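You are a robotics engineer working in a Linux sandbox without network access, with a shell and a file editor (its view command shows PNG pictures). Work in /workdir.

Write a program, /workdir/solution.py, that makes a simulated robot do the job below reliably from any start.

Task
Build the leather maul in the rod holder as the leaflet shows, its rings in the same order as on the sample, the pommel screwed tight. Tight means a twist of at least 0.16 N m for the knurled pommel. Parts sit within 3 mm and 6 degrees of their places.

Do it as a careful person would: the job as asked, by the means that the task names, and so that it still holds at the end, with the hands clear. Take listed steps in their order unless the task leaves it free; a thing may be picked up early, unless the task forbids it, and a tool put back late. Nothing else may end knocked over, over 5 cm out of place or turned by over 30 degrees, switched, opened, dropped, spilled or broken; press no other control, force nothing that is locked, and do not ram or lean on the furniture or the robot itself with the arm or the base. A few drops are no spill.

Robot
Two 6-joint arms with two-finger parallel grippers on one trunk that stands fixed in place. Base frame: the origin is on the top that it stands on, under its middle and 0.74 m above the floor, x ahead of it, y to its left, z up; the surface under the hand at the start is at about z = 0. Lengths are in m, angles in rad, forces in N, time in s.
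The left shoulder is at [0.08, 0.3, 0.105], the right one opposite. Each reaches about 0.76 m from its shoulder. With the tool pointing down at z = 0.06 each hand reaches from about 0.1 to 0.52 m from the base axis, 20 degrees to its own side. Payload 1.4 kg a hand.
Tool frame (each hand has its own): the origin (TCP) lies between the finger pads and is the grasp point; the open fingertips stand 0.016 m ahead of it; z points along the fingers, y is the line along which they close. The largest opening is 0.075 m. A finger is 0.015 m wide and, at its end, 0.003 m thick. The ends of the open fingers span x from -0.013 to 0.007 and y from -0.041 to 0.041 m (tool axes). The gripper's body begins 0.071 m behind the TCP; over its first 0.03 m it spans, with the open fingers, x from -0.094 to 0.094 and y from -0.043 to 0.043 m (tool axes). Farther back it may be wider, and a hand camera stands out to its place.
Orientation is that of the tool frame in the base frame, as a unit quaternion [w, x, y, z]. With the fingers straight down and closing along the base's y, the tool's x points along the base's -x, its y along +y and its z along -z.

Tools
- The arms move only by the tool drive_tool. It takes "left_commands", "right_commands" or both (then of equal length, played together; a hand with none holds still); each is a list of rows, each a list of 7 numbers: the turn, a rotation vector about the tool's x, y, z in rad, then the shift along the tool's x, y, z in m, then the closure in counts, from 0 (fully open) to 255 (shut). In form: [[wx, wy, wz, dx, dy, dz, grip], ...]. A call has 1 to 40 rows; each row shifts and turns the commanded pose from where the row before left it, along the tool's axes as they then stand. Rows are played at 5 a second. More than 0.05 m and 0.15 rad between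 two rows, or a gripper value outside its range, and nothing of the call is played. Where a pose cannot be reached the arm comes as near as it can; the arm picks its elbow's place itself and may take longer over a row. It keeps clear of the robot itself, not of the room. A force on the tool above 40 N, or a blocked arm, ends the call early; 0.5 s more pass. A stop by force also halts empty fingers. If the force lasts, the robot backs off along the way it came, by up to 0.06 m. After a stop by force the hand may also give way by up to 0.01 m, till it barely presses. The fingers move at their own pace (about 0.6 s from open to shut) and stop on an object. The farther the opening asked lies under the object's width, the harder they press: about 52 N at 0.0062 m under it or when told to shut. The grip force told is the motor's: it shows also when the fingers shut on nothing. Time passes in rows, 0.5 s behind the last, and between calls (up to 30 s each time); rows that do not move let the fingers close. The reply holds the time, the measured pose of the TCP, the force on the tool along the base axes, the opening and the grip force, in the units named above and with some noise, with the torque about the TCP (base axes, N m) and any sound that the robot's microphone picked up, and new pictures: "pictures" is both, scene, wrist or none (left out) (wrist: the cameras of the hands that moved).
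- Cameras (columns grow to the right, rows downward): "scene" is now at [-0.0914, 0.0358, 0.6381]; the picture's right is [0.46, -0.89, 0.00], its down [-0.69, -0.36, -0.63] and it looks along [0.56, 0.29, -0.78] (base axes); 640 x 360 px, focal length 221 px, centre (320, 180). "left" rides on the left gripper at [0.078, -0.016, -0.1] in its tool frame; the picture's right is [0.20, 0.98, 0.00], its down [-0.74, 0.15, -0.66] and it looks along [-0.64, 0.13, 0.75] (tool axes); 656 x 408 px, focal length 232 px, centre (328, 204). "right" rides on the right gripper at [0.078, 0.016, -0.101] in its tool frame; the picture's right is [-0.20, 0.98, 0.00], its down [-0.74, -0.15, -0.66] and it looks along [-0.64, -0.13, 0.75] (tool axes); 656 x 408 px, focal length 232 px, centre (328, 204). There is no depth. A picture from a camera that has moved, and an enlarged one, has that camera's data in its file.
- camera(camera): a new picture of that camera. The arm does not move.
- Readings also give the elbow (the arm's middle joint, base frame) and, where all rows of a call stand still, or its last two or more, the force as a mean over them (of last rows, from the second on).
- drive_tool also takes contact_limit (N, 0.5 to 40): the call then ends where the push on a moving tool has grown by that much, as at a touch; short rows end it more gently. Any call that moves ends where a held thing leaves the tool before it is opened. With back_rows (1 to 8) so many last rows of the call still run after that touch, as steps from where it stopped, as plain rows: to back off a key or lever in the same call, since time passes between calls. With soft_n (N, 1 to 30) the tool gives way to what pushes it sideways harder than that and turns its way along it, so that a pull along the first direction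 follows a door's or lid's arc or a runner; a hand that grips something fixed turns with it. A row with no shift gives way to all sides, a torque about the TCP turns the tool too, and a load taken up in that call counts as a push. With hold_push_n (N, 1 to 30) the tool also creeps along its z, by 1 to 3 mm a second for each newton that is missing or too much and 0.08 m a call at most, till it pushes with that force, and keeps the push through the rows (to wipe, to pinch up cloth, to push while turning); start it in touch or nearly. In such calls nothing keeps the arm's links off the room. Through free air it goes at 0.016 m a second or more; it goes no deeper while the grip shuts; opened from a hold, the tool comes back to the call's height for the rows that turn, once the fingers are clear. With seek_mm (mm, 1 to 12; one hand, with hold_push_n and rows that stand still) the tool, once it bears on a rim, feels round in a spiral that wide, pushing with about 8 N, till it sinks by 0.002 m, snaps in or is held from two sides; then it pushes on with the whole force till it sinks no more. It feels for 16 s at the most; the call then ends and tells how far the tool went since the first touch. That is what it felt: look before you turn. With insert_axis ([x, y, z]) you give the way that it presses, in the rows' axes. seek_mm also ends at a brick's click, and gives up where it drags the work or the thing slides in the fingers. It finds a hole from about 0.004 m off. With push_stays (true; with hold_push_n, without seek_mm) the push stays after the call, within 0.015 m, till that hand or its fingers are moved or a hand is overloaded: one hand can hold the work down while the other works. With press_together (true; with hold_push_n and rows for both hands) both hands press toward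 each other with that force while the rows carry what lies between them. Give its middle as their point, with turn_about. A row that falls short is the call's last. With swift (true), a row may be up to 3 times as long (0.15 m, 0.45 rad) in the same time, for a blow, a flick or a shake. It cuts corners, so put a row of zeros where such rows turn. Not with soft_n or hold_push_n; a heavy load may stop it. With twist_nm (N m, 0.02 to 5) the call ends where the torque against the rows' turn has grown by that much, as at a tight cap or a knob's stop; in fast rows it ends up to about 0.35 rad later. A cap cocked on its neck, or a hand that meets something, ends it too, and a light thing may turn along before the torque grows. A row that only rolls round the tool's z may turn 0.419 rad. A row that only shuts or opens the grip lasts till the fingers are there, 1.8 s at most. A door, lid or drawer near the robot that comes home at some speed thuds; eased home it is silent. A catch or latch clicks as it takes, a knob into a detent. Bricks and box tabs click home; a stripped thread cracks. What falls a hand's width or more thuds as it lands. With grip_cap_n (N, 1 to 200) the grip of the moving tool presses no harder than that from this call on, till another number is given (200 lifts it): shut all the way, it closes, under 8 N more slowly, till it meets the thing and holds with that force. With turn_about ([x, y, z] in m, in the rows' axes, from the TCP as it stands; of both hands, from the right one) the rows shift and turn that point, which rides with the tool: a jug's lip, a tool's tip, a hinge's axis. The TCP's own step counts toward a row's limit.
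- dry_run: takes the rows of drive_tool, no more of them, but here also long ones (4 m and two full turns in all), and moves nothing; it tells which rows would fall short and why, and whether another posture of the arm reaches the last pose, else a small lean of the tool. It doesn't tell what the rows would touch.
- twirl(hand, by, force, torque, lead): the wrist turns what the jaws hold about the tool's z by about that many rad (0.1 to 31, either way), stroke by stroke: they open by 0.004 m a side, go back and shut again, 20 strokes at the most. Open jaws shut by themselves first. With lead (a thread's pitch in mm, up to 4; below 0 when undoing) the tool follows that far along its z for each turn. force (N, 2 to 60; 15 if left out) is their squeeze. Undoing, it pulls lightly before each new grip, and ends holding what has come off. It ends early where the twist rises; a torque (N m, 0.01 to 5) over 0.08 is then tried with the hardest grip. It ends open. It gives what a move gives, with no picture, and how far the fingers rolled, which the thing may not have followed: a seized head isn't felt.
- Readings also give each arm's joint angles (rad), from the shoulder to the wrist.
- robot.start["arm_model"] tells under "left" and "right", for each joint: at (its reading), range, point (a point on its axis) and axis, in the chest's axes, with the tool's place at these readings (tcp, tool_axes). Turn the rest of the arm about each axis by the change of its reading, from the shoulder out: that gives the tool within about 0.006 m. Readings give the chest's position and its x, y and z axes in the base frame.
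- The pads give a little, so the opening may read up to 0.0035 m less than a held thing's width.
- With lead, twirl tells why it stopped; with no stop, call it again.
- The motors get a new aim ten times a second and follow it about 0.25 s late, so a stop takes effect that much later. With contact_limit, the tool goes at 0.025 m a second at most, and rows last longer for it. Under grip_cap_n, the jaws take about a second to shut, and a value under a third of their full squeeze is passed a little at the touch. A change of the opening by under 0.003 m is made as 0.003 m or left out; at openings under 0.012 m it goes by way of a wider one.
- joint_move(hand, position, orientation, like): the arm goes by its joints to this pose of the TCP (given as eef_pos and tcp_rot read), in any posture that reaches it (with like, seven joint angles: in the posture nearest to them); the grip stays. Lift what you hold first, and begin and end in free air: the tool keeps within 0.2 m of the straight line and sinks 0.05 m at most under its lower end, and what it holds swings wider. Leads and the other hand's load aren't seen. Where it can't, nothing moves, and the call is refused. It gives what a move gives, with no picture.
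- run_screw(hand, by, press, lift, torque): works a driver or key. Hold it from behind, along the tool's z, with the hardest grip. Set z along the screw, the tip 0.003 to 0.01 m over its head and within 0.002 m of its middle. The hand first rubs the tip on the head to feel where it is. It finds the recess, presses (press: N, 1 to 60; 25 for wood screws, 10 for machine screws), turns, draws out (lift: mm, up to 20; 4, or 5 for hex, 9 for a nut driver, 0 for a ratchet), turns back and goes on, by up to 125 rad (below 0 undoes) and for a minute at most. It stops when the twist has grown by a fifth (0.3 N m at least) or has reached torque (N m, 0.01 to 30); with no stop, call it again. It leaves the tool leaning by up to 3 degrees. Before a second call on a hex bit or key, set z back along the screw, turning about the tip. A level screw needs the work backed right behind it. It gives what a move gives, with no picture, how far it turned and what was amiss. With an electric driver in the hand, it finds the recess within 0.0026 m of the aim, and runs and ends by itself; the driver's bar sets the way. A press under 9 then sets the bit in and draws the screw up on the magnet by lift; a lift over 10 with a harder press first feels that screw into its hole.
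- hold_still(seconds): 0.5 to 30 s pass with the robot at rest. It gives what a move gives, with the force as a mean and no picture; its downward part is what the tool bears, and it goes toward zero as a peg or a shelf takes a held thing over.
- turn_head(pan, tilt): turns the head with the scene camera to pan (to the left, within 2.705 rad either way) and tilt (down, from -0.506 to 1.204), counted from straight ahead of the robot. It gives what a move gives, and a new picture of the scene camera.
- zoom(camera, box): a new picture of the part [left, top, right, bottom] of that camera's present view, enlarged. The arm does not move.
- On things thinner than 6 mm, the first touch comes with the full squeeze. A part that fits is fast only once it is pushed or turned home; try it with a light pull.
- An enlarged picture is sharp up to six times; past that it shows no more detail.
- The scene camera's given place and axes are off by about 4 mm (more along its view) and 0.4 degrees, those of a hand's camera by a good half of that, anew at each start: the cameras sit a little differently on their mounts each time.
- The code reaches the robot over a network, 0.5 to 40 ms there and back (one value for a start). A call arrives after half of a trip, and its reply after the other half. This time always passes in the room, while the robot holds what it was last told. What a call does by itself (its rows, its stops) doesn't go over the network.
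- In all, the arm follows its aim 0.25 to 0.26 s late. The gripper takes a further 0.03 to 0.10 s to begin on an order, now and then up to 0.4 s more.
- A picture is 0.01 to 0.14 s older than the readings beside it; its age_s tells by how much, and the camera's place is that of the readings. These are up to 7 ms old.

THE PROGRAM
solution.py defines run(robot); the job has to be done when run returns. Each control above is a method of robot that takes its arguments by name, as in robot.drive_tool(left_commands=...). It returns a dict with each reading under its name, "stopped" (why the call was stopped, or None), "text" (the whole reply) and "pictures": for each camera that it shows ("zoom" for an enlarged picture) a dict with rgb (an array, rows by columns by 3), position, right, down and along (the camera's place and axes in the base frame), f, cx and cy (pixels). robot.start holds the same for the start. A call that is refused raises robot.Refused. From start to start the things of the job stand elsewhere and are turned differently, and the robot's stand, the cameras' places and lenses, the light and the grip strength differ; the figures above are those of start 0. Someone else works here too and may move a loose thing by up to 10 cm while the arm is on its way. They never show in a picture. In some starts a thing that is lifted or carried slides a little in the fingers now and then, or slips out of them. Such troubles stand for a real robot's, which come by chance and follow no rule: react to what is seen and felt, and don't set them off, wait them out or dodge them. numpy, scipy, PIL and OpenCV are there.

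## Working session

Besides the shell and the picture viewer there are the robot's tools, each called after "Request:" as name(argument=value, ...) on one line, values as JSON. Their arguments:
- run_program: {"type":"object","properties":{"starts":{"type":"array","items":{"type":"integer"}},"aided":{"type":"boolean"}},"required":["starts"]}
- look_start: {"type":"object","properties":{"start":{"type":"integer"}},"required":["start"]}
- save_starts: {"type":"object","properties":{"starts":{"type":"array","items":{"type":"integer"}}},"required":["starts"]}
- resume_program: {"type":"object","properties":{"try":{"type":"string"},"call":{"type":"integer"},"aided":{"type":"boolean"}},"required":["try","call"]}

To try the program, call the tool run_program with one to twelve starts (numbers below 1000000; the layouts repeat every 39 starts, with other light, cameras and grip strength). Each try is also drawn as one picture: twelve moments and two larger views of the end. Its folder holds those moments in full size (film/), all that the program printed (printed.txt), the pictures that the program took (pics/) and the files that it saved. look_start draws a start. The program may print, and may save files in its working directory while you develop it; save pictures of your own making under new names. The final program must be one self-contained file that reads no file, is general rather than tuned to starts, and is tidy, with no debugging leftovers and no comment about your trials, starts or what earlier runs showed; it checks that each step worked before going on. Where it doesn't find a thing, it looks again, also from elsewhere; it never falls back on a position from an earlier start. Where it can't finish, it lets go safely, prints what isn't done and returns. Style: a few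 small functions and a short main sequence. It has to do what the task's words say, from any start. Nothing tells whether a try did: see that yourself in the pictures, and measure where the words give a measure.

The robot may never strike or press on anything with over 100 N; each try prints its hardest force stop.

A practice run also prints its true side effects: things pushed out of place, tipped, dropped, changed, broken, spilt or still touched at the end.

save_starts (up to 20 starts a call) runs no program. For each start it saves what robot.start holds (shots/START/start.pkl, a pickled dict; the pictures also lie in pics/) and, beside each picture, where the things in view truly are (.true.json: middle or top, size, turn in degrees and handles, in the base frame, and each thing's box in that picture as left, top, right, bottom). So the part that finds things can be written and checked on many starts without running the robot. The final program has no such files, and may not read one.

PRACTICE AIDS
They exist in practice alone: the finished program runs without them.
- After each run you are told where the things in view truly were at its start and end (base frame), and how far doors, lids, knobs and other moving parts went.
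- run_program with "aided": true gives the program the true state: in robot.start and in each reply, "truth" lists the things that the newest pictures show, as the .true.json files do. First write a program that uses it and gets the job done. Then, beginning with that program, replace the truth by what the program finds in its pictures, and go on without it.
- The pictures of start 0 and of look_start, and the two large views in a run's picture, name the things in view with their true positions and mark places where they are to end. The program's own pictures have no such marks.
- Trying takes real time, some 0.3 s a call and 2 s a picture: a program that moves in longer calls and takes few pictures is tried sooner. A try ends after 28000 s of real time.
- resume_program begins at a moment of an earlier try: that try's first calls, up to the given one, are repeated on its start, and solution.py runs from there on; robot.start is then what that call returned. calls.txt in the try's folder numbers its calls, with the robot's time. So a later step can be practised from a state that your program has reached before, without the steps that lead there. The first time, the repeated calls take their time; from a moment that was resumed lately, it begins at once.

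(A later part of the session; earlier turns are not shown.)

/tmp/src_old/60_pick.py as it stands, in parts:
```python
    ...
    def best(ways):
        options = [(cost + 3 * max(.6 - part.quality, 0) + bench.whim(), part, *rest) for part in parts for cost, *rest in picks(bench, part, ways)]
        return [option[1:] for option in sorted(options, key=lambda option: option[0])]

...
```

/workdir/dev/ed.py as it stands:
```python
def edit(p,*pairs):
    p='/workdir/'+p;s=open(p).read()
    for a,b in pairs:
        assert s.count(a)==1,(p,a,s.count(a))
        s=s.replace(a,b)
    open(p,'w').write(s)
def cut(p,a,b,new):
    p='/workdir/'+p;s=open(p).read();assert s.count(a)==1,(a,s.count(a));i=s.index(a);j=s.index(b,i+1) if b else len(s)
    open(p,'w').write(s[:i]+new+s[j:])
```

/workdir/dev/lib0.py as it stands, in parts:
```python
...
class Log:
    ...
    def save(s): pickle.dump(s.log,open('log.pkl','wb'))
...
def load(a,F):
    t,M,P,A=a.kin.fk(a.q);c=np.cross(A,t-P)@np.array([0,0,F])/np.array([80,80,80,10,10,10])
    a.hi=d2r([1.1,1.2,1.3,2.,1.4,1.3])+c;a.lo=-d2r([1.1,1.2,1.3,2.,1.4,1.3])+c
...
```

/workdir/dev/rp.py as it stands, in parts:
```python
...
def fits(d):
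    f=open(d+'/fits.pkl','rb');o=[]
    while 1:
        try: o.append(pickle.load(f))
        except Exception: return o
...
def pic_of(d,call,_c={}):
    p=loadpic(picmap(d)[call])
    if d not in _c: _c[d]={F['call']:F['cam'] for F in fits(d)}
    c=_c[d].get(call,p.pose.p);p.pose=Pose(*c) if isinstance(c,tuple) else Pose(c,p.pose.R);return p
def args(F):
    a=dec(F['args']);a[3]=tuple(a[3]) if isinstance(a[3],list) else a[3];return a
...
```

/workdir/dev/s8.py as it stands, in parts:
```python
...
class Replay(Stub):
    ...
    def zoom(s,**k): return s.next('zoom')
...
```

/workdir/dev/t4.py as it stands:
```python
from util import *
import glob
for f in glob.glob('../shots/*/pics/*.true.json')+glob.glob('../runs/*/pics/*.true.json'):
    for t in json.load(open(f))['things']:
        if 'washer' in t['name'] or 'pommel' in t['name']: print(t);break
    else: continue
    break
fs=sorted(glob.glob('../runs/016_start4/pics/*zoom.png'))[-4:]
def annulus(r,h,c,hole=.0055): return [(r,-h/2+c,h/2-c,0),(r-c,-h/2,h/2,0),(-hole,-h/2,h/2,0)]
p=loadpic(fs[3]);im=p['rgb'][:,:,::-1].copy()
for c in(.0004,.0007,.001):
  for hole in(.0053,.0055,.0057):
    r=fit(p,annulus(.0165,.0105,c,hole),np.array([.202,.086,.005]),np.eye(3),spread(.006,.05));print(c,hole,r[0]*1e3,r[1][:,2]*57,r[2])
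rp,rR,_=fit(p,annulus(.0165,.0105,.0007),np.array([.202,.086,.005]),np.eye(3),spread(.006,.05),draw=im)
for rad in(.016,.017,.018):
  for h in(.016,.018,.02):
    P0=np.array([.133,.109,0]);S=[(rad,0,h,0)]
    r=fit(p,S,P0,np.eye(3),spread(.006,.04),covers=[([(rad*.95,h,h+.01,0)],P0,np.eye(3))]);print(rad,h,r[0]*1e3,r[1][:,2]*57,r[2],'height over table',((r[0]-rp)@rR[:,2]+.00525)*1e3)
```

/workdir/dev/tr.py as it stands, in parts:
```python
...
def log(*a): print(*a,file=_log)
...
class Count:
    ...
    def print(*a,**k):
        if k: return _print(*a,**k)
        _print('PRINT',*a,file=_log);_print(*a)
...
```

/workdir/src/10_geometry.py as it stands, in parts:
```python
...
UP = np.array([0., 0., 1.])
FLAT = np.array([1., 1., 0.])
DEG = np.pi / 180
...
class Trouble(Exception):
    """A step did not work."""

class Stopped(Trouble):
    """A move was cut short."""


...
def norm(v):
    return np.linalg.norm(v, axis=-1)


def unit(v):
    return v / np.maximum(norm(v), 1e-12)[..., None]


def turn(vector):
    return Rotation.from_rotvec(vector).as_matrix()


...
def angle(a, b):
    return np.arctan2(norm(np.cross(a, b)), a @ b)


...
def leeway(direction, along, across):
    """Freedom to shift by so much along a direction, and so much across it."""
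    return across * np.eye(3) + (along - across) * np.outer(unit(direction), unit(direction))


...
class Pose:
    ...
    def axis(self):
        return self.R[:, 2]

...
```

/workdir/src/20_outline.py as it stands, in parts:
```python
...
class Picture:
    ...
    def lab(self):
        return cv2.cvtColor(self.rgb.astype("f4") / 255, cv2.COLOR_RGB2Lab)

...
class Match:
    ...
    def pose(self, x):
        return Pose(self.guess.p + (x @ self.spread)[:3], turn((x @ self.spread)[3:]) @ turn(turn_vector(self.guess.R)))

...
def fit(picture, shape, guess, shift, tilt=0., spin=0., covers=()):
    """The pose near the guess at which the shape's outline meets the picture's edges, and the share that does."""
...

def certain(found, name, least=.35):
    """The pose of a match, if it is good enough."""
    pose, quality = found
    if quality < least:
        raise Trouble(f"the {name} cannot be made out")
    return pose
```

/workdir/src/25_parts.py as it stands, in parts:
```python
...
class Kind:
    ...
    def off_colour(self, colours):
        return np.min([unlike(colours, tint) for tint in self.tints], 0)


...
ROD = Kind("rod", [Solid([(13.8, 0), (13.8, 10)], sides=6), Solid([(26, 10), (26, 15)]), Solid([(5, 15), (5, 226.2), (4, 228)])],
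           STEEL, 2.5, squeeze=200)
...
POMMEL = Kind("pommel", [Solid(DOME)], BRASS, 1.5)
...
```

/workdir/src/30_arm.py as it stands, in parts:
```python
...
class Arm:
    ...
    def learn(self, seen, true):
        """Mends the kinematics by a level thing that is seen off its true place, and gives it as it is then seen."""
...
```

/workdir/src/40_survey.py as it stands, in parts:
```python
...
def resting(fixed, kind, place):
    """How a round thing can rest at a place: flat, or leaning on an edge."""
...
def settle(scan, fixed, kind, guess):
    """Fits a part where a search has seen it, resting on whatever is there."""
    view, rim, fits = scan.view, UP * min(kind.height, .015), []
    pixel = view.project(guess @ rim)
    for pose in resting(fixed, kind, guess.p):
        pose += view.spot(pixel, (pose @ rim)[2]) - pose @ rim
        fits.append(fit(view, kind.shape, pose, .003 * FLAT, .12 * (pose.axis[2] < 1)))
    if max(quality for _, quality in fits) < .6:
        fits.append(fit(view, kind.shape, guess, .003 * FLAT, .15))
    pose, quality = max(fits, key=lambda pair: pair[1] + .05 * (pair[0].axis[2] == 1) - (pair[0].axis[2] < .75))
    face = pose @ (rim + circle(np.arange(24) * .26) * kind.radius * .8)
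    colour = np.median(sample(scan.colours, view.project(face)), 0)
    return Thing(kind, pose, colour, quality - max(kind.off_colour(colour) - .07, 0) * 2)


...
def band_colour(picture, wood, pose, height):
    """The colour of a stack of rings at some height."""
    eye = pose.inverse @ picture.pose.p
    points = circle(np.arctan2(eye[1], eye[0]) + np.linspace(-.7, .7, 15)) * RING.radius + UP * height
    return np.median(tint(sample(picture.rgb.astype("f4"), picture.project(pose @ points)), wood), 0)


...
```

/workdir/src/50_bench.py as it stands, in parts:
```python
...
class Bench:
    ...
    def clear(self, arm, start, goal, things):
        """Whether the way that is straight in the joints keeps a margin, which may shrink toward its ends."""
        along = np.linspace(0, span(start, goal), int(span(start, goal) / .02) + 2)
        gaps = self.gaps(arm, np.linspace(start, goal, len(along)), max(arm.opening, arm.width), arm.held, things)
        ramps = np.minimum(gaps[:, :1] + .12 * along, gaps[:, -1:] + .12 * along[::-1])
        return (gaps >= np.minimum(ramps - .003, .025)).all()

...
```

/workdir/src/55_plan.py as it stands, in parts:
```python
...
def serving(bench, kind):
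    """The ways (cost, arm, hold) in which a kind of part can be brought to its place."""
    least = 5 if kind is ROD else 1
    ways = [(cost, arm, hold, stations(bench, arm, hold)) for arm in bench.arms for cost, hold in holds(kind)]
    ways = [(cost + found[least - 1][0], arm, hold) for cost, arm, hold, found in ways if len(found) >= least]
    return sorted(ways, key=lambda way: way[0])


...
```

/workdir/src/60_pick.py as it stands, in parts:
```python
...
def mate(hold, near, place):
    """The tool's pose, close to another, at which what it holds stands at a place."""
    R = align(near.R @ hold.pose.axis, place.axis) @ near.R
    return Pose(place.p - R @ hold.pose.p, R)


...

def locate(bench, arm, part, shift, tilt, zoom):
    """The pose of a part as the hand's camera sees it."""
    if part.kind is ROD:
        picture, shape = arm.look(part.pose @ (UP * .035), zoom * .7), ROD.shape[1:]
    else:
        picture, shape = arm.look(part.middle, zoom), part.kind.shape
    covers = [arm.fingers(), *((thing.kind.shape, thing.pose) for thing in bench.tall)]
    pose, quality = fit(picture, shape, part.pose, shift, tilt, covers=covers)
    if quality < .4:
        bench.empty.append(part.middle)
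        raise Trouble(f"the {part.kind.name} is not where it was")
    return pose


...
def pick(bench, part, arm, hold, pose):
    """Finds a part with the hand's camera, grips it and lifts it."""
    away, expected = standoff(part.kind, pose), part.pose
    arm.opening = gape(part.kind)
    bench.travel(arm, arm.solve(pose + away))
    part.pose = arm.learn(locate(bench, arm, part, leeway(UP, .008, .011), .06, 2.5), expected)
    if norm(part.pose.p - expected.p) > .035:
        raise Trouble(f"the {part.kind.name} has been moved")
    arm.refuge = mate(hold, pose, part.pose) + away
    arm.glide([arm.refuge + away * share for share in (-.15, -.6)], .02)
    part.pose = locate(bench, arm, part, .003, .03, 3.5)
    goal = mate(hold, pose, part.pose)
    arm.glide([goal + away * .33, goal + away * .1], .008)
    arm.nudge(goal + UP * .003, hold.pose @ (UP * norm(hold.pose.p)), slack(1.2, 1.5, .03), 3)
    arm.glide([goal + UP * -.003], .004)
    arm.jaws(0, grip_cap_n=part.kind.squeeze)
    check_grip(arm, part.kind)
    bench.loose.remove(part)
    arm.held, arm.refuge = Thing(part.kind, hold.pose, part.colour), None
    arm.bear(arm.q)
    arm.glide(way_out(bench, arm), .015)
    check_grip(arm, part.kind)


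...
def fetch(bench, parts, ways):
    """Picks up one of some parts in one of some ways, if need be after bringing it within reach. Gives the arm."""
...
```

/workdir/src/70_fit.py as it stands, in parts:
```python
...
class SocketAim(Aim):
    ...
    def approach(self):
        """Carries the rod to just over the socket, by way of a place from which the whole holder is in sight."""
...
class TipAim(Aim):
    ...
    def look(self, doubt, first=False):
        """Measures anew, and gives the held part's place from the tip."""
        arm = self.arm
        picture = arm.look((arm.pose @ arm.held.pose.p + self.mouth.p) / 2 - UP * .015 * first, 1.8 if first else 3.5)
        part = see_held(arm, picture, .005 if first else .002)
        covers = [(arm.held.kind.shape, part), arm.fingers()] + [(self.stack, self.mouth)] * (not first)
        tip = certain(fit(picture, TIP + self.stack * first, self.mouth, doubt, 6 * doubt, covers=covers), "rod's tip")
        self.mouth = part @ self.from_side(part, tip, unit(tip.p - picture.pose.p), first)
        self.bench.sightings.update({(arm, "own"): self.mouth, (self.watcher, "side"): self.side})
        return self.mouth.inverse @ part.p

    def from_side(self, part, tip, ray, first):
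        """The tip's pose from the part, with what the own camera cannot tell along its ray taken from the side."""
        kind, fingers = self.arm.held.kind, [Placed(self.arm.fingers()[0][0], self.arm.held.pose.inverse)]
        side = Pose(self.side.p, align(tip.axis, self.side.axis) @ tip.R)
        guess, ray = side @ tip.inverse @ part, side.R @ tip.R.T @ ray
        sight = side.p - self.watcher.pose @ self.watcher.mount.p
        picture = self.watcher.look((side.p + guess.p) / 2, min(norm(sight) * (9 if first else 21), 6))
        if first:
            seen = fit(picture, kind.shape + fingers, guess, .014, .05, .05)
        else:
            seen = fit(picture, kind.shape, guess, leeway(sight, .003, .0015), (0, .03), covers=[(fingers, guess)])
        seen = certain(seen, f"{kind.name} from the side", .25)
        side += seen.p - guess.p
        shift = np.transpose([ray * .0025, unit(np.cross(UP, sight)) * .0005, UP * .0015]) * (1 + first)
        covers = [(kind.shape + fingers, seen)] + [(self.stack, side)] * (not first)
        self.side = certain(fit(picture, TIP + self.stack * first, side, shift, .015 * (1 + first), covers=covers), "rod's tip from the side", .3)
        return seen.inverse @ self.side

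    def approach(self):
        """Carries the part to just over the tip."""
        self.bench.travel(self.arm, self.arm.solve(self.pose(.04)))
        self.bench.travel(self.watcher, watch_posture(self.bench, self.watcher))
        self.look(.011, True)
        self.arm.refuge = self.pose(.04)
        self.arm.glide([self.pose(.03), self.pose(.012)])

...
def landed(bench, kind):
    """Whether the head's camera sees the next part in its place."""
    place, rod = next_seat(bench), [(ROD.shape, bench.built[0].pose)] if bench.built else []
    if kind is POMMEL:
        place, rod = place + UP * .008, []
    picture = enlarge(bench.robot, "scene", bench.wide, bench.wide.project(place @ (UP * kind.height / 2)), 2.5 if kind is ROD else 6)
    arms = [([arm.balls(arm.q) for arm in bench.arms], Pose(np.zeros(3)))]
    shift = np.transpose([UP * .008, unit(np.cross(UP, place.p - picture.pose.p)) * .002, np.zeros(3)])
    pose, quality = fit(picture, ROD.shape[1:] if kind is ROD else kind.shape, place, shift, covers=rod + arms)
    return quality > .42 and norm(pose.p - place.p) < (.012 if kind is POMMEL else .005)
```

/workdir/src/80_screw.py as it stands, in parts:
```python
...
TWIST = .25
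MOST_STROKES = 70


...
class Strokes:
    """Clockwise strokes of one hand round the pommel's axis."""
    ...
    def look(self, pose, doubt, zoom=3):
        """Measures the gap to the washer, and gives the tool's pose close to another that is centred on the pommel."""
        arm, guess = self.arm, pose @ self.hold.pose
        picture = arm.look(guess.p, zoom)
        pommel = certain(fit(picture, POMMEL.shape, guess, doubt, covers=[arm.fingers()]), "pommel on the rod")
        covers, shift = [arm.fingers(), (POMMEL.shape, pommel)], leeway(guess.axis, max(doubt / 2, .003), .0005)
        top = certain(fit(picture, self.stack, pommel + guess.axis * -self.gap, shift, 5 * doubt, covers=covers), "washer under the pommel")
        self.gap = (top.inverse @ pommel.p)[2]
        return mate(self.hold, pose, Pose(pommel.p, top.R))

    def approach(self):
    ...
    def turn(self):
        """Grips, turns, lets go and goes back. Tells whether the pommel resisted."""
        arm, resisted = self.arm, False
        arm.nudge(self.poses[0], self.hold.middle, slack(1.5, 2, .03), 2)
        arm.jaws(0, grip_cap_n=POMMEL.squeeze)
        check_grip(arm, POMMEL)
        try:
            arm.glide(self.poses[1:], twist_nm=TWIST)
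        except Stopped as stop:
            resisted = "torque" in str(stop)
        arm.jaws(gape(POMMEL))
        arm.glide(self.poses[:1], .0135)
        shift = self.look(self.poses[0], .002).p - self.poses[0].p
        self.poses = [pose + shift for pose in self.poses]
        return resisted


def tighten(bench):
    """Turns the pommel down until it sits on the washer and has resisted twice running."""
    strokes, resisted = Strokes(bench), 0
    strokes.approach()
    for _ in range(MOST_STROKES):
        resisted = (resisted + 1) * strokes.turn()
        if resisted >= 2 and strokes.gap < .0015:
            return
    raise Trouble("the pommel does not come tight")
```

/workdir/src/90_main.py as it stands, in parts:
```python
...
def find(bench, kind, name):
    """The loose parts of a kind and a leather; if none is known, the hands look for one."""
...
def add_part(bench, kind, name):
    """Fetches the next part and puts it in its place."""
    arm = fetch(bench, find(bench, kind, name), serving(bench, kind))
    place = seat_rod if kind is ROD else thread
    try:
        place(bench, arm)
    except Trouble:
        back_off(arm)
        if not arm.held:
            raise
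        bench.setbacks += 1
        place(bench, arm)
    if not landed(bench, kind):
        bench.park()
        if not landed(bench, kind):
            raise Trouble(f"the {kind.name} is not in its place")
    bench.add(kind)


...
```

View /tmp/m.png

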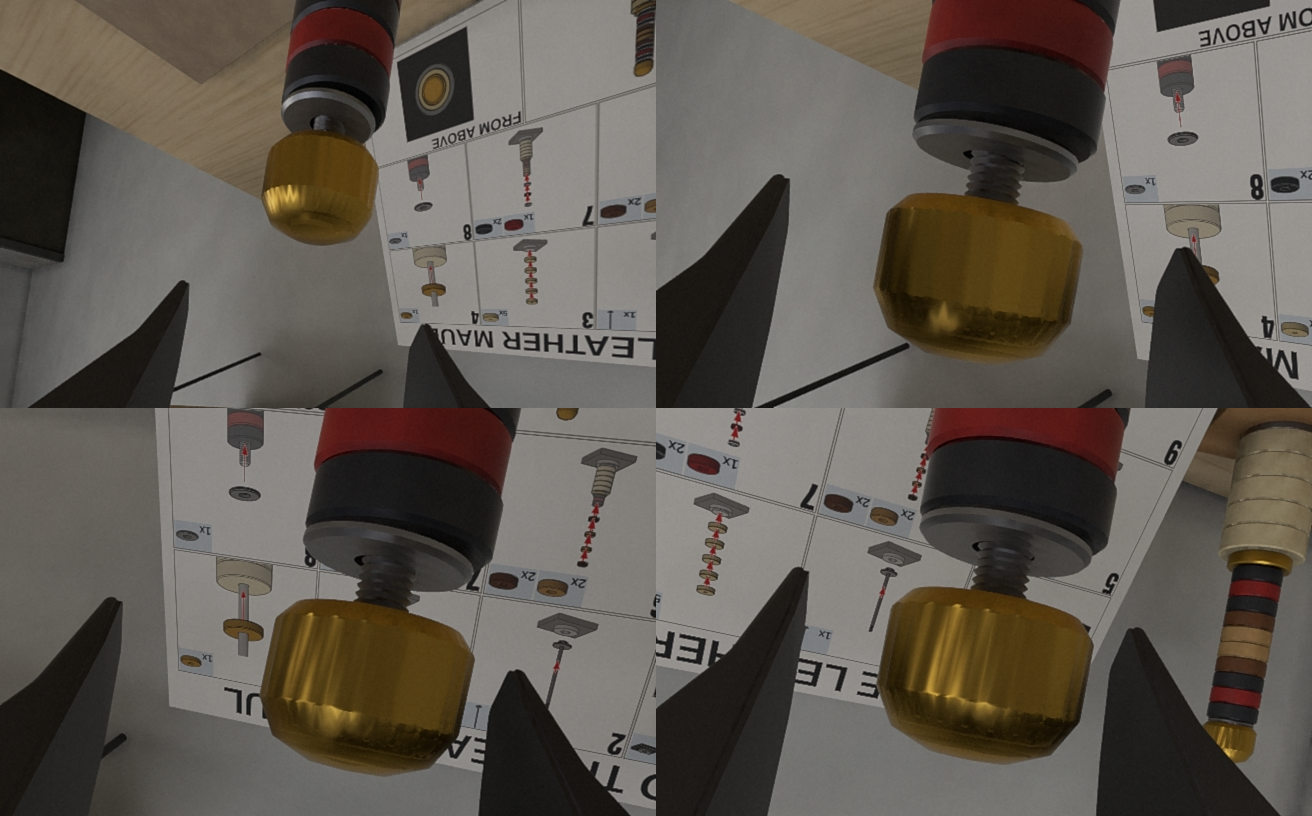

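```bash
cd /workdir && python - <<'EOF'
import glob,re,collections,numpy as np
from PIL import Image
T=collections.defaultdict(dict);B={}
for d in sorted(glob.glob('runs/040_*')):
    n=int(d.split('start')[1])
    fs=sorted(glob.glob(d+'/pics/*zoom.png'))[::12]
    B[n]=np.median([np.percentile(np.array(Image.open(f).convert('RGB')).max(2),98) for f in fs])
    Q=collections.defaultdict(dict)
    for l in open(d+'/log.txt'):
        m=re.match(r'\s+fit #(\d+) (\w) (\w+) (\S+) q([\d.]+)',l)
        if m: k=(m[3],m[4]);Q[k][m[1]]=max(Q[k].get(m[1],0),float(m[5]))
    for k,v in Q.items(): T[k][n]=(min(v.values()),np.median(list(v.values())))
print(' '*22,*['%4d b%3d '%(n,b) for n,b in B.items()])
for k in sorted(T): print('%-22s'%' '.join(k),*['%.2f/%.2f '%T[k][n] if n in T[k] else ' '*10 for n in B])
EOF
```

```text
                        157 b186   159 b190   168 b208   169 b193   170 b210   172 b197   187 b164   191 b148 
calibrate holder       0.68/0.76  0.70/0.74  0.65/0.74  0.63/0.76  0.67/0.74  0.61/0.80  0.65/0.78  0.61/0.77 
from_side collar       0.52/0.64  0.43/0.48  0.56/0.66  0.47/0.57  0.59/0.68  0.51/0.52             0.55/0.59 
from_side disc         0.45/0.59  0.56/0.71  0.58/0.65  0.47/0.59  0.38/0.60  0.41/0.55             0.35/0.48 
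from_side pommel       0.59/0.60  0.61/0.63  0.59/0.62  0.30/0.41             0.54/0.62             0.55/0.56 
from_side ring         0.46/0.62  0.50/0.62  0.50/0.59  0.45/0.57  0.39/0.64  0.36/0.55             0.51/0.58 
from_side tip          0.56/0.73  0.33/0.60  0.41/0.59  0.29/0.56  0.36/0.67  0.34/0.58             0.46/0.60 
from_side washer       0.49/0.62  0.41/0.42  0.49/0.50  0.37/0.41  0.30/0.39  0.42/0.51             0.46/0.47 
landed collar          0.79/0.79  0.19/0.46  0.78/0.78  0.76/0.76  0.69/0.69  0.71/0.71             0.19/0.47 
landed disc            0.63/0.63  0.60/0.62  0.61/0.68  0.60/0.68  0.55/0.60  0.55/0.58             0.56/0.68 
landed pommel          0.52/0.52  0.62/0.72  0.45/0.49  0.54/0.55  0.32/0.33  0.55/0.61             0.45/0.46 
landed ring            0.68/0.76  0.61/0.67  0.67/0.71  0.65/0.72  0.55/0.66  0.59/0.67             0.61/0.69 
landed rod             0.81/0.81  0.66/0.66  0.68/0.68  0.72/0.72  0.68/0.68  0.68/0.68  0.23/0.23  0.78/0.78 
landed washer          0.74/0.74  0.66/0.66  0.70/0.70  0.68/0.68  0.65/0.65  0.62/0.62             0.68/0.68 
locate collar          0.75/0.79  0.04/0.77  0.74/0.77  0.69/0.73  0.75/0.78  0.66/0.71             0.69/0.75 
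locate disc            0.08/0.76  0.68/0.79  0.59/0.75  0.60/0.68  0.04/0.79  0.27/0.68             0.58/0.66 
locate pommel          0.62/0.69  0.65/0.72  0.60/0.66  0.68/0.69  0.27/0.40  0.64/0.69             0.51/0.61 
locate ring            0.60/0.73  0.59/0.75  0.66/0.73  0.59/0.73  0.63/0.74  0.66/0.74             0.57/0.67 
locate rod             0.63/0.71  0.47/0.59  0.68/0.74  0.70/0.76  0.68/0.70  0.67/0.73  0.07/0.18  0.44/0.46 
locate washer          0.57/0.58  0.59/0.61  0.62/0.62  0.64/0.65  0.65/0.66  0.62/0.64             0.54/0.56 
look ?                 0.39/0.49  0.47/0.62  0.39/0.54  0.34/0.53             0.38/0.60             0.26/0.37 
look holder            0.55/0.63  0.59/0.61  0.64/0.64  0.53/0.57  0.53/0.56  0.47/0.53             0.58/0.61 
look pommel            0.49/0.56  0.47/0.58  0.42/0.62  0.47/0.57             0.37/0.54             0.42/0.50 
look tip               0.46/0.76  0.48/0.84  0.57/0.81  0.39/0.78  0.64/0.80  0.36/0.79             0.40/0.78 
ring_order sample      0.68/0.68  0.71/0.71  0.64/0.64  0.71/0.71  0.59/0.59  0.69/0.69  0.57/0.57  0.62/0.62 
see_held collar        0.83/0.84  0.85/0.85  0.85/0.86  0.85/0.86  0.79/0.85  0.86/0.87             0.82/0.83 
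see_held disc          0.69/0.78  0.74/0.77  0.62/0.78  0.61/0.78  0.75/0.82  0.75/0.78             0.70/0.75 
see_held pommel        0.60/0.62  0.65/0.74  0.59/0.68  0.62/0.69             0.69/0.70             0.52/0.64 
see_held ring          0.71/0.76  0.67/0.80  0.76/0.80  0.68/0.80  0.69/0.80  0.75/0.81             0.71/0.77 
see_held rod           0.63/0.72  0.58/0.74  0.67/0.73  0.60/0.74  0.56/0.73  0.64/0.69             0.47/0.63 
see_held washer        0.73/0.82  0.76/0.78  0.77/0.84  0.76/0.80  0.74/0.83  0.81/0.85             0.71/0.82 
```

```bash
cd /workdir && cat dev/rp.py; cat dev/u2.py; cat dev/w.py; cat /tmp/t4.py; cat dev/sw.py; tail -3 runs/040_start191/log.txt; tail -3 runs/040_start191/calls.txt
```

```text
from u2 import *
def dec(o):
    if isinstance(o,list): return [dec(x) for x in o]
    if isinstance(o,dict):
        c=globals()[o['@']];return c(**{k:(v if k=='profile' else dec(v)) for k,v in o.items() if k!='@'})
    return o
def rdir(a): r,st=a.split('_');return glob.glob(f'/workdir/runs/{int(r):03d}*_start{st}*')[0]
def fits(d):
    f=open(d+'/fits.pkl','rb');o=[]
    while 1:
        try: o.append(pickle.load(f))
        except Exception: return o
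def picmap(d,_c={}):
    if d not in _c:
        zs=[int(l.split()[0]) for l in open(d+'/calls.txt') if l.split()[-1]=='zoom'];fs=sorted(glob.glob(d+'/pics/*zoom.png'),key=lambda f:int(os.path.basename(f).split('_')[0]))
        _c[d]=dict(zip(zs[::-1],fs[::-1]))
    return _c[d]
def pic_of(d,call,_c={}):
    p=loadpic(picmap(d)[call])
    if d not in _c: _c[d]={F['call']:F['cam'] for F in fits(d)}
    c=_c[d].get(call,p.pose.p);p.pose=Pose(*c) if isinstance(c,tuple) else Pose(c,p.pose.R);return p
def args(F):
    a=dec(F['args']);a[3]=tuple(a[3]) if isinstance(a[3],list) else a[3];return a
def bench_at(a,k):
    d=rdir(a);S=pickle.load(open(f'{d}/state{k:02d}.pkl','rb'));b=Bench(Stub(int(a.split('_')[1])%39));T=lambda L:[Thing(KINDS[n],Pose(p,R),c,q) for n,p,R,c,q in L]
    for arm,(p,R,o,mp,mR,q) in zip(b.arms,S['arms']): arm.q=q;arm.pose=arm.told=arm.forward(q);arm.opening=o
    b.top=box('bench',S['far']-[.9,1.16,.1],S['far']);fx=T(S['fixed']);b.holder,b.sample,b.pedestal=fx[:3];b.fixed=[b.top,*fx,*find_room(b.top,b.holder),*MOUNTS]
    b.loose,b.built,b.order,b.wood=T(S['loose']),T(S['built']),S['order'],S['wood'];return b
import sys,json,glob,pickle,os
sys.path.insert(0,'/workdir/dev')
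for f in sorted(glob.glob('/workdir/src/[0-8]*.py')): exec(compile(open(f).read(),f,'exec'))
np.set_printoptions(precision=2,suppress=True,linewidth=170)
def loadpic(f):
    p=json.load(open(f[:-4]+'.json'));p['rgb']=cv2.imread(f)[:,:,::-1].copy();o=Picture(p);o.file=f;return o
def onplane(pic,uv,z):
    d=pic.ray(np.array(uv,float));return pic.pose.p+d*(z-pic.pose.p[2])/d[2]
def canvas(pic,g=1.3): return np.clip(pic.rgb[:,:,::-1]*g,0,255).astype('u1').copy()
def draw(im,pic,shape,pose,covers=()):
    P,t=outline(pic,shape,pose,covers)
    if len(P)==0: return im
    at=pic.project(pose@P);off,cl=nearest_edges(cv2.GaussianBlur(pic.lab,(0,0),1),at,t,2)
    for u,o,c in zip(at,off,cl): cv2.circle(im,tuple(int(v) for v in u),1,(0,255,0) if c>.3 and abs(o)<1.2 else (0,0,255),-1)
    return im
def grid(ims,cols,scale=1,out='/tmp/m.png'):
    h=max(i.shape[0] for i in ims);w=max(i.shape[1] for i in ims)
    M=np.zeros((h*((len(ims)+cols-1)//cols),w*cols,3),'u1')
    for k,i in enumerate(ims): M[k//cols*h:k//cols*h+i.shape[0],k%cols*w:k%cols*w+i.shape[1]]=i
    cv2.imwrite(out,cv2.resize(M,None,fx=scale,fy=scale,interpolation=cv2.INTER_AREA if scale<1 else cv2.INTER_CUBIC))
class Stub:
    def dry_run(s,**k): return {'text':''}
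    def __init__(s,n):
        s.start=pickle.load(open(f'/workdir/shots/{n}/start.pkl','rb'))
def arms_of(n):
    r=Stub(n);return [Arm(r,h) for h in('left','right')]
def survey_dir(n): return (glob.glob(f'/workdir/runs/029_start{156+n}')+glob.glob(f'/workdir/runs/0[12][0129]_start{117+n}')+glob.glob(f'/workdir/runs/018_start{n}'))[0]
def tiles_of(n): return [loadpic(f) for f in sorted(glob.glob(survey_dir(n)+'/pics/*zoom.png'))]
def truth_of(n):
    T=pickle.load(open(survey_dir(n)+'/truth.pkl','rb'))[0];o=[]
    for f in glob.glob(f'/workdir/shots/{n}/pics/*.true.json'):
        j=json.load(open(f));T=T+(j if isinstance(j,list) else j.get('things',[]))
    for t in T:
        if 'centre' in t and not any(u['name']==t['name'] and norm(np.subtract(u['centre'],t['centre']))<.012 for u in o): o.append(t)
    return o
def wide_of(n): return loadpic(sorted(glob.glob(survey_dir(n)+'/pics/*scene.png'))[-1])
def view_of(n,_c={}):
    if not _c: _c.update(pickle.load(open('/tmp/views.pkl','rb')))
    return Picture(_c[n])
def crop(im,u,r=70,s=1.5,text=''):
    u=np.array(u).astype(int)+r;c=cv2.resize(cv2.copyMakeBorder(im,r,r,r,r,0)[max(u[1]-r,0):u[1]+r,max(u[0]-r,0):u[0]+r],None,fx=s,fy=s)
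    cv2.putText(c,text,(2,14),0,.45,(255,255,0),1);return c
def scan_of(n):
    v=view_of(n);return Scan(v,np.median(v.rgb[550:700,700:1000],(0,1)).astype('f4'))
def parked_arms(n):
    A=arms_of(n)
    for a,q in zip(A,pickle.load(open(survey_dir(n)+'/truth.pkl','rb'))[1]): a.q=q;a.pose=a.told=a.forward(q)
    return A
KINDS={k.name:k for k in(ROD,DISC,COLLAR,RING,WASHER,POMMEL,STAND,HOLDER,MAT,LEAFLET,SAMPLE,PEDESTAL)}
def saved(n):
    T,far=pickle.load(open(f'/tmp/fix{n}.pkl','rb'));return [Thing(KINDS[k],Pose(p,R),c,q) for k,p,R,q,c in T],far
def bench_of(n,rod=True):
    b=Bench(Stub(n));T,far=saved(n)
    for a in b.arms: a.q=PARKED.copy();a.pose=a.told=a.forward(a.q)
    b.top=box('bench',far-[.9,1.16,.1],far);b.holder,b.sample,b.pedestal=T[:3];fx=[t for t in T if t.colour is None]
    b.fixed=[b.top,*fx,*find_room(b.top,b.holder),*MOUNTS]
    for t in T:
        if t.colour is not None and b.missing(t.kind): b.loose.append(t)
    if rod and n!=31: b.loose.append(Thing(ROD,Pose(*pickle.load(open(f'/tmp/rod{n}.pkl','rb')))))
    return b
from rp import *
cols,scale=int(sys.argv[1]),float(sys.argv[2]);ims=[]
for a in sys.argv[3:]:
    r,ns=a.split(':');d=rdir(r);FF=fits(d)
    for n in ns.split(','):
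        raw=n[0]=='r';n=int(n.strip('r'));p=pic_of(d,n);im=canvas(p);L=[F for F in FF if F['call']==n]
        L=[max((F for F in L if F['name']==k),key=lambda F:F['q']) for k in dict.fromkeys(F['name'] for F in L)]
        for F in L*(not raw): A=args(F);draw(im,p,A[0],dec(F['pose']),A[5])
        cv2.putText(im,f'{r}:{n} '+' '.join('%.2f'%F['q'] for F in L),(4,20),0,.7,(255,255,0),2);ims.append(im)
os.system('rm -f /tmp/m.png');grid(ims,cols,scale)
import sys,time;sys.path.insert(0,'/workdir/dev')
from s8 import *
b=replay('40_187');b.survey();rod=[t for t in b.loose if t.kind is ROD][0];print(rod.pose.p,rod.pose.axis,rod.quality)
pickle.dump((b.fixed,b.loose),open('/tmp/b187.pkl','wb')) if 0 else None
arm=b.arms[0];things=[t for t in b.obstacles(arm,True) if t is not rod];out=[]
for cost,hold in holds(ROD):
    for spin in headings(0,360,15):
        pose=rod.pose@spin@hold.pose.inverse
        qs=[arm.solve(p,4*DEG) for p in(pose+UP*.004,pose+UP*.025,pose+UP*HOVER,pose+standoff(ROD,pose))]
        if any(q is None for q in qs): continue
        g=b.gaps(arm,np.array(qs),gape(ROD),None,things);k=np.unravel_index(g.argmin(),g.shape)
        out.append((g.min(),'h%.0f lean%.0f'%(hold.pose.inverse.p[2]*1e3,180-angle(hold.pose.axis,UP)/DEG),'toollean %.0f head %.0f'%(angle(pose.axis,-UP)/DEG,np.arctan2(pose.axis[1],pose.axis[0])/DEG),getattr(getattr((things+[0])[k[0]],'kind',0),'name','self'),k[1]))
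for o in sorted(out,reverse=True)[:12]: print('%.4f'%o[0],*o[1:])
P=picks(b,[rod],[(c,a,h) for a in b.arms for c,h in holds(ROD)]);print(len(P))
W=serving(b,ROD);print([(w[1].hand[0],round(w[2].pose.inverse.p[2]*1e3),round(180-angle(w[2].pose.axis,UP)/DEG)) for w in W])
for r in P[:5]: print(set_down(b,*r[:3],W) is not None)


# ================= dev sweep: rod, hidden parts, reachability
def build(bench):
    take_stock(bench)
    if not bench.built: add_part(bench,ROD,None)
    bench.park();log('STEP hidden #%d'%CALLS[0],'sim %.0f real %.0f'%(RT[0],time.time()-_t0))
    for kind in PARTS[1:]:
        if bench.missing(kind):
            n=0
            for _ in bench.look_around(kind):
                n+=1
                if bench.missing(kind)<=0: break
            log('RESULT looked',kind.name,n,'missing',bench.missing(kind),(bench.loose[-1].pose.p*1e3).round(),bench.loose[-1].quality)
    bench.park();dump(bench,'state01.pkl');log('STEP reach #%d'%CALLS[0],'sim %.0f real %.0f'%(RT[0],time.time()-_t0));o=[]
    c=[leather(t.colour) for t in bench.loose if t.kind is RING]
    if sorted(c)!=sorted(bench.order) or bench.order[:5]!=['black','red','black','brown','tan']: o.append('COLOURS %s %s'%(sorted(c),bench.order))
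    for kind in PARTS[1:]:
        ways=serving(bench,kind);s=kind.name[-3:]+':'
        for part in [p for p in bench.loose if p.kind is kind]:
            O=next(allowed_picks(bench,[part],ways),None)
            if O: s+=O[1].hand[0]
            else:
                P=list(itertools.islice(allowed_picks(bench,[part],[(c,a,h) for a in bench.arms for c,h in holds(kind)]),6))
                ok=any(set_down(bench,*r[:3],ways) for r in P)
                s+=P[0][1].hand[0].upper() if ok else '(%s %s t%d q%.2f)'%('noplace' if P else 'nopick',(part.pose.p*1e3).round(),angle(part.pose.axis,UP)/DEG,part.quality)
            bench.loose.remove(part)
            if kind is not POMMEL: bench.add(kind)
        o.append(s)
    log('RESULT',*o)
  travel #790 left [301.51 251.35 593.88] [-0.05 -1.73 -1.19]
PRINT Not done: 19 of 19 parts are in place, and the pommel is not tight.
END #790 sim 1058 real 1604
788 1051.0 s zoom
789 1053.2 s drive_tool
790 1057.7 s drive_tool
```

```bash
cd /workdir/dev && cat > /tmp/t5.py <<'EOF'
import sys;sys.path.insert(0,'/workdir/dev')
from rp import *
for d in sorted(glob.glob('/workdir/runs/040_*'))+sorted(glob.glob('/workdir/runs/038_*')):
    try: L=[F for F in fits(d) if F['who']=='landed' and F['name']=='pommel']
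    except Exception: continue
    if not L: continue
    S=pickle.load(open(d+'/state18.pkl','rb'))
    for F in L[:3]:
        p=pic_of(d,F['call']);A=args(F)
        print(d[-3:],F['call'],'%.2f'%F['q'],*[band_colour(p,S['wood'],A[1],h) for h in (.006,.012,.018)], POMMEL.off_colour(band_colour(p,S['wood'],A[1],.012)))
EOF
python /tmp/t5.py
```

```text
157 890 0.52 [ 0.24  0.91 -0.18] [ 0.24  0.91 -0.17] [ 0.15  0.69 -0.15] 0.1822113
159 864 0.62 [ 0.19  0.52 -0.19] [ 0.24  0.87 -0.18] [ 0.24  0.88 -0.19] 0.1538866
159 1358 0.74 [ 0.24  0.87 -0.19] [ 0.13  0.66 -0.11] [ 0.1   0.59 -0.01] 0.04716058
159 1858 0.73 [ 0.25  0.89 -0.19] [ 0.14  0.66 -0.14] [ 0.08  0.56 -0.  ] 0.02056699
168 757 0.47 [ 0.24  0.89 -0.19] [ 0.24  0.88 -0.19] [ 0.15  0.7  -0.17] 0.15709692
168 1246 0.45 [ 0.24  0.88 -0.19] [0.12 0.68 0.01] [ 0.14  0.63 -0.08] 0.16043529
168 1755 0.52 [ 0.24  0.89 -0.2 ] [ 0.14  0.68 -0.04] [ 0.14  0.66 -0.08] 0.11764228
169 851 0.57 [ 0.24  0.89 -0.2 ] [ 0.24  0.9  -0.2 ] [ 0.21  0.84 -0.22] 0.17655551
169 863 0.54 [ 0.24  0.91 -0.21] [ 0.24  0.9  -0.2 ] [ 0.21  0.86 -0.21] 0.17671143
170 926 0.32 [-0.09 -0.2  -0.12] [-0.09 -0.2  -0.13] [-0.09 -0.19  0.04] 0.4807246
170 943 0.35 [-0.09 -0.2  -0.12] [-0.1  -0.2  -0.12] [-0.09 -0.19  0.03] 0.4826916
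170 960 0.35 [-0.09 -0.21 -0.12] [-0.09 -0.2  -0.13] [-0.09 -0.19  0.04] 0.47855413
172 886 0.57 [ 0.24  0.89 -0.18] [ 0.24  0.89 -0.18] [ 0.17  0.72 -0.18] 0.16698676
172 1076 0.62 [ 0.24  0.88 -0.18] [ 0.11  0.61 -0.05] [ 0.11  0.64 -0.05] 0.08983439
172 1596 0.61 [ 0.24  0.87 -0.18] [ 0.12  0.61 -0.06] [ 0.11  0.63 -0.05] 0.086259775
191 736 0.47 [ 0.22  0.88 -0.19] [ 0.22  0.88 -0.19] [ 0.13  0.69 -0.09] 0.14643407
191 746 0.46 [ 0.22  0.88 -0.19] [ 0.22  0.86 -0.19] [ 0.13  0.7  -0.08] 0.13340235
191 755 0.47 [ 0.22  0.87 -0.19] [ 0.22  0.87 -0.19] [ 0.13  0.68 -0.07] 0.13871236
157 828 0.45 [-0.1  -0.2  -0.14] [-0.1  -0.2  -0.14] [-0.09 -0.19  0.08] 0.4864664043332545
157 901 0.45 [-0.1  -0.2  -0.15] [-0.1  -0.2  -0.15] [-0.09 -0.19  0.09] 0.4863336380200616
157 964 0.46 [-0.1  -0.21 -0.15] [-0.1  -0.2  -0.15] [-0.09 -0.19  0.09] 0.485872342636679
163 810 0.40 [-0.1  -0.22 -0.16] [-0.11 -0.22 -0.17] [-0.09 -0.2   0.03] 0.5141204590522406
163 890 0.38 [-0.1  -0.22 -0.17] [-0.11 -0.21 -0.17] [-0.09 -0.2   0.04] 0.5085777020523717
163 935 0.58 [ 0.24  0.95 -0.21] [ 0.24  0.96 -0.21] [ 0.21  0.88 -0.21] 0.22898158463231263
169 733 0.38 [-0.1  -0.2  -0.14] [-0.1  -0.19 -0.14] [-0.09 -0.18  0.05] 0.4783570747167054
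169 808 0.40 [-0.1  -0.2  -0.13] [-0.1  -0.19 -0.14] [-0.09 -0.18  0.04] 0.47701465394793313
169 907 0.19 [-0.09 -0.18  0.06] [-0.09 -0.18  0.06] [-0.09 -0.18  0.06] 0.45056390114852285
```

```bash
cd /workdir/dev && cat > /tmp/e1.py <<'EOF'
import sys;sys.path.insert(0,'/workdir/dev')
from ed import *
edit('src/80_screw.py',
('MOST_STROKES = 70\n',''),
('''"pommel on the rod")
''','''"pommel on the rod", .3)
'''),
('''        top = certain(fit(picture, self.stack, pommel + guess.axis * -self.gap, shift, 5 * doubt, covers=covers), "washer under the pommel")
        self.gap = (top.inverse @ pommel.p)[2]
        return mate(self.hold, pose, Pose(pommel.p, top.R))
''','''        top, quality = fit(picture, self.stack, pommel + guess.axis * -self.gap, shift, 5 * doubt, covers=covers)
        if quality > .25:
            self.gap, pommel.R = (top.inverse @ pommel.p)[2], top.R
        return mate(self.hold, pose, pommel)
'''),
('grip_cap_n=POMMEL.squeeze)','grip_cap_n=30)'),
('''    """Turns the pommel down until it sits on the washer and has resisted twice running."""
    strokes, resisted = Strokes(bench), 0
    strokes.approach()
    for _ in range(MOST_STROKES):
        resisted = (resisted + 1) * strokes.turn()
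        if resisted >= 2 and strokes.gap < .0015:
            return
    raise Trouble("the pommel does not come tight")''','''    """Turns the pommel for as long as it sinks, until it is down at the washer and has twice resisted the twist."""
    strokes, resisted, gaps = Strokes(bench), 0, []
    strokes.approach()
    while resisted < 2:
        resisted += strokes.turn() and strokes.gap < .0035
        gaps.append(strokes.gap)
        if resisted < 2 and len(gaps) > 9 and min(gaps[:-9]) - min(gaps) < .0003:
            raise Trouble("the pommel neither sinks nor comes tight")'''))
edit('src/70_fit.py',
('''    if kind is POMMEL:
        place, rod = place + UP * .008, []
''',''),
('''    arms = [([arm.balls''','''    if kind is POMMEL:
        return kind.off_colour(band_colour(picture, bench.wood, place, .02)) < .33
    arms = [([arm.balls'''),
('norm(pose.p - place.p) < (.012 if kind is POMMEL else .005)','norm(pose.p - place.p) < .005'),
('self.mouth, doubt, 6 * doubt, covers=covers), "rod\'s tip")','self.mouth, doubt, min(6 * doubt, .035), covers=covers), "rod\'s tip")'),
('self.mouth = part @ self.from_side(part, tip, unit(tip.p - picture.pose.p), first)','self.mouth = Pose(part @ self.from_side(part, tip, unit(tip.p - picture.pose.p), first), tip.R)'),
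('"""The tip\'s pose from the part,','"""The tip\'s place from the part,'),
('return seen.inverse @ self.side\n','return seen.inverse @ self.side.p\n'))
edit('src/50_bench.py',
('''        ramps = np.minimum(gaps[:, :1]''','''        gaps[-2] -= .015
        ramps = np.minimum(gaps[:, :1]'''))
edit('src/40_survey.py',('pair[1] + .05 * (pair[0].axis[2] == 1)','pair[1] + .1 * (pair[0].axis[2] == 1)'))
edit('src/20_outline.py',
('''        return cv2.cvtColor(self.rgb.astype("f4") / 255, cv2.COLOR_RGB2Lab)''',
'''        white = np.clip(np.percentile(self.rgb[::4, ::4].max(2), 98) * 1.35, 170, 255)
        return cv2.cvtColor((self.rgb / white).clip(0, 1).astype("f4"), cv2.COLOR_RGB2Lab)'''))
edit('src/10_geometry.py',
('''class Stopped(Trouble):''','''class Misjudged(Trouble):
    """A part turns out to lie otherwise than a pick was planned for."""


class Stopped(Trouble):'''))
edit('src/60_pick.py',
('''def locate(bench, arm, part, shift, tilt, zoom):
    """The pose of a part as the hand's camera sees it."""''','''def locate(bench, arm, part, shift, tilt, zoom, others=()):
    """The pose of a part as the hand's camera sees it, near the known one or one of some others."""'''),
('''    pose, quality = fit(picture, shape, part.pose, shift, tilt, covers=covers)
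''','''    pose, quality = best(fit(picture, shape, guess, shift, tilt, covers=covers) for guess in (part.pose, *others))
'''),
('''    part.pose = arm.learn(locate(bench, arm, part, leeway(UP, .008, .011), .06, 2.5), expected)
    if norm(part.pose.p - expected.p) > .035:
        raise Trouble(f"the {part.kind.name} has been moved")
''','''    others = [] if part.kind is ROD else [pose for pose in resting(bench.fixed, part.kind, expected.p) if pose.axis @ expected.axis < .98]
    part.pose = arm.learn(locate(bench, arm, part, leeway(UP, .008, .011), .06, 2.5, others), expected)
    if norm(part.pose.p - expected.p) > .035 or angle(part.pose.axis, expected.axis) > 15 * DEG:
        raise Misjudged(f"the {part.kind.name} lies otherwise than it seemed")
'''))
edit('src/90_main.py',
('''    arm = fetch(bench, find(bench, kind, name), serving(bench, kind))
''','''    parts, ways = find(bench, kind, name), serving(bench, kind)
    try:
        arm = fetch(bench, parts, ways)
    except Misjudged:
        arm = fetch(bench, parts, ways)
'''))
edit('src/20_outline.py',
('''def certain(found''','''def best(matches):
    return max(matches, key=lambda match: match[1])


def certain(found'''))
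EOF
python /tmp/e1.py; cd ..; grep -n "key=lambda pair: pair\[1\])" src/*.py; grep -n "\bbest\b" src/*.py | head -30; cat dev/s8.py; cd dev; time python /tmp/t4.py
```

```text
src/40_survey.py:90:        pose, quality = max((fit(self.view, kind.shape, pose, shift * FLAT, 0, spin) for pose in guesses), key=lambda pair: pair[1])
src/40_survey.py:216:    pose, quality = max(fits, key=lambda pair: pair[1])
src/50_bench.py:63:            arm.learn(certain(max(fits, key=lambda pair: pair[1]), HOLDER.name, .45), holder.pose)
src/60_pick.py:91:    arm.held.pose = arm.pose.inverse @ certain(max(fits, key=lambda pair: pair[1]), f"{kind.name} in the fingers", .4)
src/20_outline.py:188:    best = np.arange(len(pixels)), (peaks * np.exp(-.5 * (steps[3:-3] / reach) ** 2)).argmax(1)
src/20_outline.py:189:    shift = .25 * (left - right)[best] / np.minimum((left + right - 2 * middle)[best], -1e-6)
src/20_outline.py:190:    return steps[3:-3][best[1]] + np.clip(shift, -.5, .5), peaks[best] ** 2 / (peaks[best] ** 2 + 9)
src/20_outline.py:217:        xs, best = 1.3 * random.normal(size=(1500, count)), np.zeros(count)
src/20_outline.py:219:            points, along = self.outline(best)
src/20_outline.py:222:            blur = np.clip(round(share * np.median(norm(self.slopes(points, along, best).T)) / 8), 1, 4)
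src/20_outline.py:230:            xs, best = np.vstack([kept, *(kept + moves)]), kept[0]
src/20_outline.py:259:def best(matches):
src/40_survey.py:70:        """Poses all over the bench at which a kind's outline lies on edges of its colour, with their scores, the best first."""
src/40_survey.py:83:        best = cv2.GaussianBlur(scores.max(0), (3, 3), .5)
src/40_survey.py:84:        spots = np.argwhere(best == ndimage.maximum_filter(best, 7))
src/40_survey.py:85:        return [(best[i, j], attitudes[scores[:, i, j].argmax()] + np.r_[cells[0, 0] - .1 + [i * step, j * step], 0])
src/40_survey.py:86:                for i, j in spots[np.argsort(-best[tuple(spots.T)])[:kind.count + 4]]]
src/40_survey.py:89:        """The best match for a thing that stands flat on the bench."""
src/50_bench.py:168:        """The tool's poses round a place's axis at which it holds a thing there, with their costs, the best first."""
src/55_plan.py:54:    """The picks (part, arm, hold, tool's pose) of some parts in some ways (cost, arm, hold), the best first."""
src/60_pick.py:29:    pose, quality = best(fit(picture, shape, guess, shift, tilt, covers=covers) for guess in (part.pose, *others))
# real survey on the pictures of a run: python s8.py 39_159
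from rp import *
import resource,time,u2
def rss(t): print(t,resource.getrusage(0).ru_maxrss//1024,'MB','%.1fs'%time.process_time(),end=' | ')
class Replay(Stub):
    def __init__(s,a,first=0):
        Stub.__init__(s,int(a.split('_')[1])%39);s.files=[f for f in sorted(glob.glob(rdir(a)+'/pics/*.png')) if not os.path.basename(f).startswith('000')][first:]
    def next(s,name):
        f=s.files.pop(0);p=json.load(open(f[:-4]+'.json'));p['rgb']=cv2.imread(f)[:,:,::-1].copy();return {'pictures':{name:p}}
    def turn_head(s,**k): return s.next('scene')
    def zoom(s,**k): return s.next('zoom')
def replay(a):
    b=Bench(Replay(a))
    for arm in b.arms: arm.q=PARKED.copy();arm.pose=arm.told=arm.forward(arm.q)
    return b
if __name__=='__main__':
    rss('start');b=replay(sys.argv[1]);rss('bench')
    for n in('photograph','overhead','find_top','find_fixtures','ring_order','find_rod','find_round'):
        def w(*a,f=getattr(u2,n),n=n): r=f(*a);rss(n);return r
        setattr(u2,n,w)
    b.survey();print()
    print([(t.kind.name[-4:],(t.pose.p*1e3).round(),round(t.quality,2)) for t in b.loose if t.kind is ROD],len(b.loose))
[0.46 0.54 0.03] [0.98 0.2  0.01] 0.604805230294756
-0.0157 h52 lean116 toollean 30 head -16 sample 0
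-0.0163 h60 lean116 toollean 30 head -16 sample 0
-0.0196 h68 lean116 toollean 30 head -16 sample 0
-0.0217 h52 lean116 toollean 51 head 67 sample 0
-0.0240 h52 lean116 toollean 26 head 11 sample 2
-0.0242 h52 lean116 toollean 77 head 75 pedestal 0
-0.0265 h60 lean116 toollean 51 head 67 sample 2
-0.0271 h52 lean116 toollean 30 head 39 sample 0
-0.0272 h52 lean116 toollean 63 head 72 sample 0
-0.0276 h52 lean116 toollean 39 head 57 sample 2
-0.0288 h60 lean116 toollean 77 head 75 leaflet 0
-0.0291 h98 lean116 toollean 51 head 67 sample 0
0
[('r', 64, 62), ('r', 56, 62), ('r', 63, 68), ('r', 72, 62), ('r', 55, 68), ('r', 71, 68), ('l', 64, 62), ('l', 72, 62), ('l', 56, 62)]
real	0m23.754s
user	0m23.838s
sys	0m0.303s
```

```bash
cd /workdir/dev && cat > /tmp/e1.py <<'EOF'
import sys;sys.path.insert(0,'/workdir/dev')
from ed import *
edit('src/20_outline.py',('def best(matches)','def best_match(matches)'))
edit('src/60_pick.py',('= best(fit','= best_match(fit'),('max(fits, key=lambda pair: pair[1])','best_match(fits)'))
edit('src/50_bench.py',('max(fits, key=lambda pair: pair[1])','best_match(fits)'))
edit('src/40_survey.py',('max(fits, key=lambda pair: pair[1])\n','best_match(fits)\n'),('max((fit(self.view, kind.shape, pose, shift * FLAT, 0, spin) for pose in guesses), key=lambda pair: pair[1])','best_match(fit(self.view, kind.shape, pose, shift * FLAT, 0, spin) for pose in guesses)'))
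EOF
python /tmp/e1.py; cd ..; ls runs/040_start187/pics | head -40 | tr '\n' ' '; python - <<'EOF'
from PIL import Image
import glob,json
fs=sorted(glob.glob('/workdir/runs/040_start187/pics/*zoom.png'))
ims=[Image.open(fs[4]).convert('RGB'),Image.open('/workdir/shots/31/pics/000_left.png').convert('RGB')]
M=Image.new('RGB',(1312,820));M.paste(ims[0].resize((1280,720)),(0,0));M.save('/tmp/m.png')
for f in glob.glob('/workdir/shots/31/pics/*.true.json'):
    j=json.load(open(f));j=j if isinstance(j,list) else j.get('things',[])
    for t in j:
        if any(k in t['name'] for k in('rod','sample','leaf','pedes')): print(f[-20:],{k:v for k,v in t.items() if k!='box'})
EOF
```

```text
000_left.json 000_left.png 000_right.json 000_right.png 000_scene.json 000_scene.png 007_scene.json 007_scene.png 008_zoom.json 008_zoom.png 009_zoom.json 009_zoom.png 010_zoom.json 010_zoom.png 011_zoom.json 011_zoom.png 012_zoom.json 012_zoom.png 013_zoom.json 013_zoom.png 014_zoom.json 014_zoom.png 015_zoom.json 015_zoom.png 016_zoom.json 016_zoom.png 020_zoom.json 020_zoom.png 022_zoom.json 022_zoom.png 026_zoom.json 026_zoom.png 029_zoom.json 029_zoom.png 032_zoom.json 032_zoom.png 033_scene.json 033_scene.png 034_zoom.json 034_zoom.png /000_scene.true.json {'name': 'rod holder', 'centre': [0.31, 0.207, 0.016], 'size': [0.12, 0.12, 0.032], 'yaw': -90.0, 'tilt': 0, 'foot_top_z': [0.0, 0.032]}
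/000_scene.true.json {'name': 'maul rod', 'centre': [0.573, 0.555, 0.035], 'size': [0.052, 0.052, 0.228], 'yaw': -79.0, 'tilt': 90, 'foot_top_z': [-0.002, 0.072]}
/000_right.true.json {'name': 'rod holder', 'centre': [0.31, 0.207, 0.016], 'size': [0.12, 0.12, 0.032], 'yaw': -90.0, 'tilt': 0, 'foot_top_z': [0.0, 0.032]}
/000_right.true.json {'name': 'maul rod', 'centre': [0.573, 0.555, 0.035], 'size': [0.052, 0.052, 0.228], 'yaw': -79.0, 'tilt': 90, 'foot_top_z': [-0.002, 0.072]}
s/000_left.true.json {'name': 'rod holder', 'centre': [0.31, 0.207, 0.016], 'size': [0.12, 0.12, 0.032], 'yaw': -90.0, 'tilt': 0, 'foot_top_z': [0.0, 0.032]}
s/000_left.true.json {'name': 'maul rod', 'centre': [0.573, 0.555, 0.035], 'size': [0.052, 0.052, 0.228], 'yaw': -79.0, 'tilt': 90, 'foot_top_z': [-0.002, 0.072]}
```

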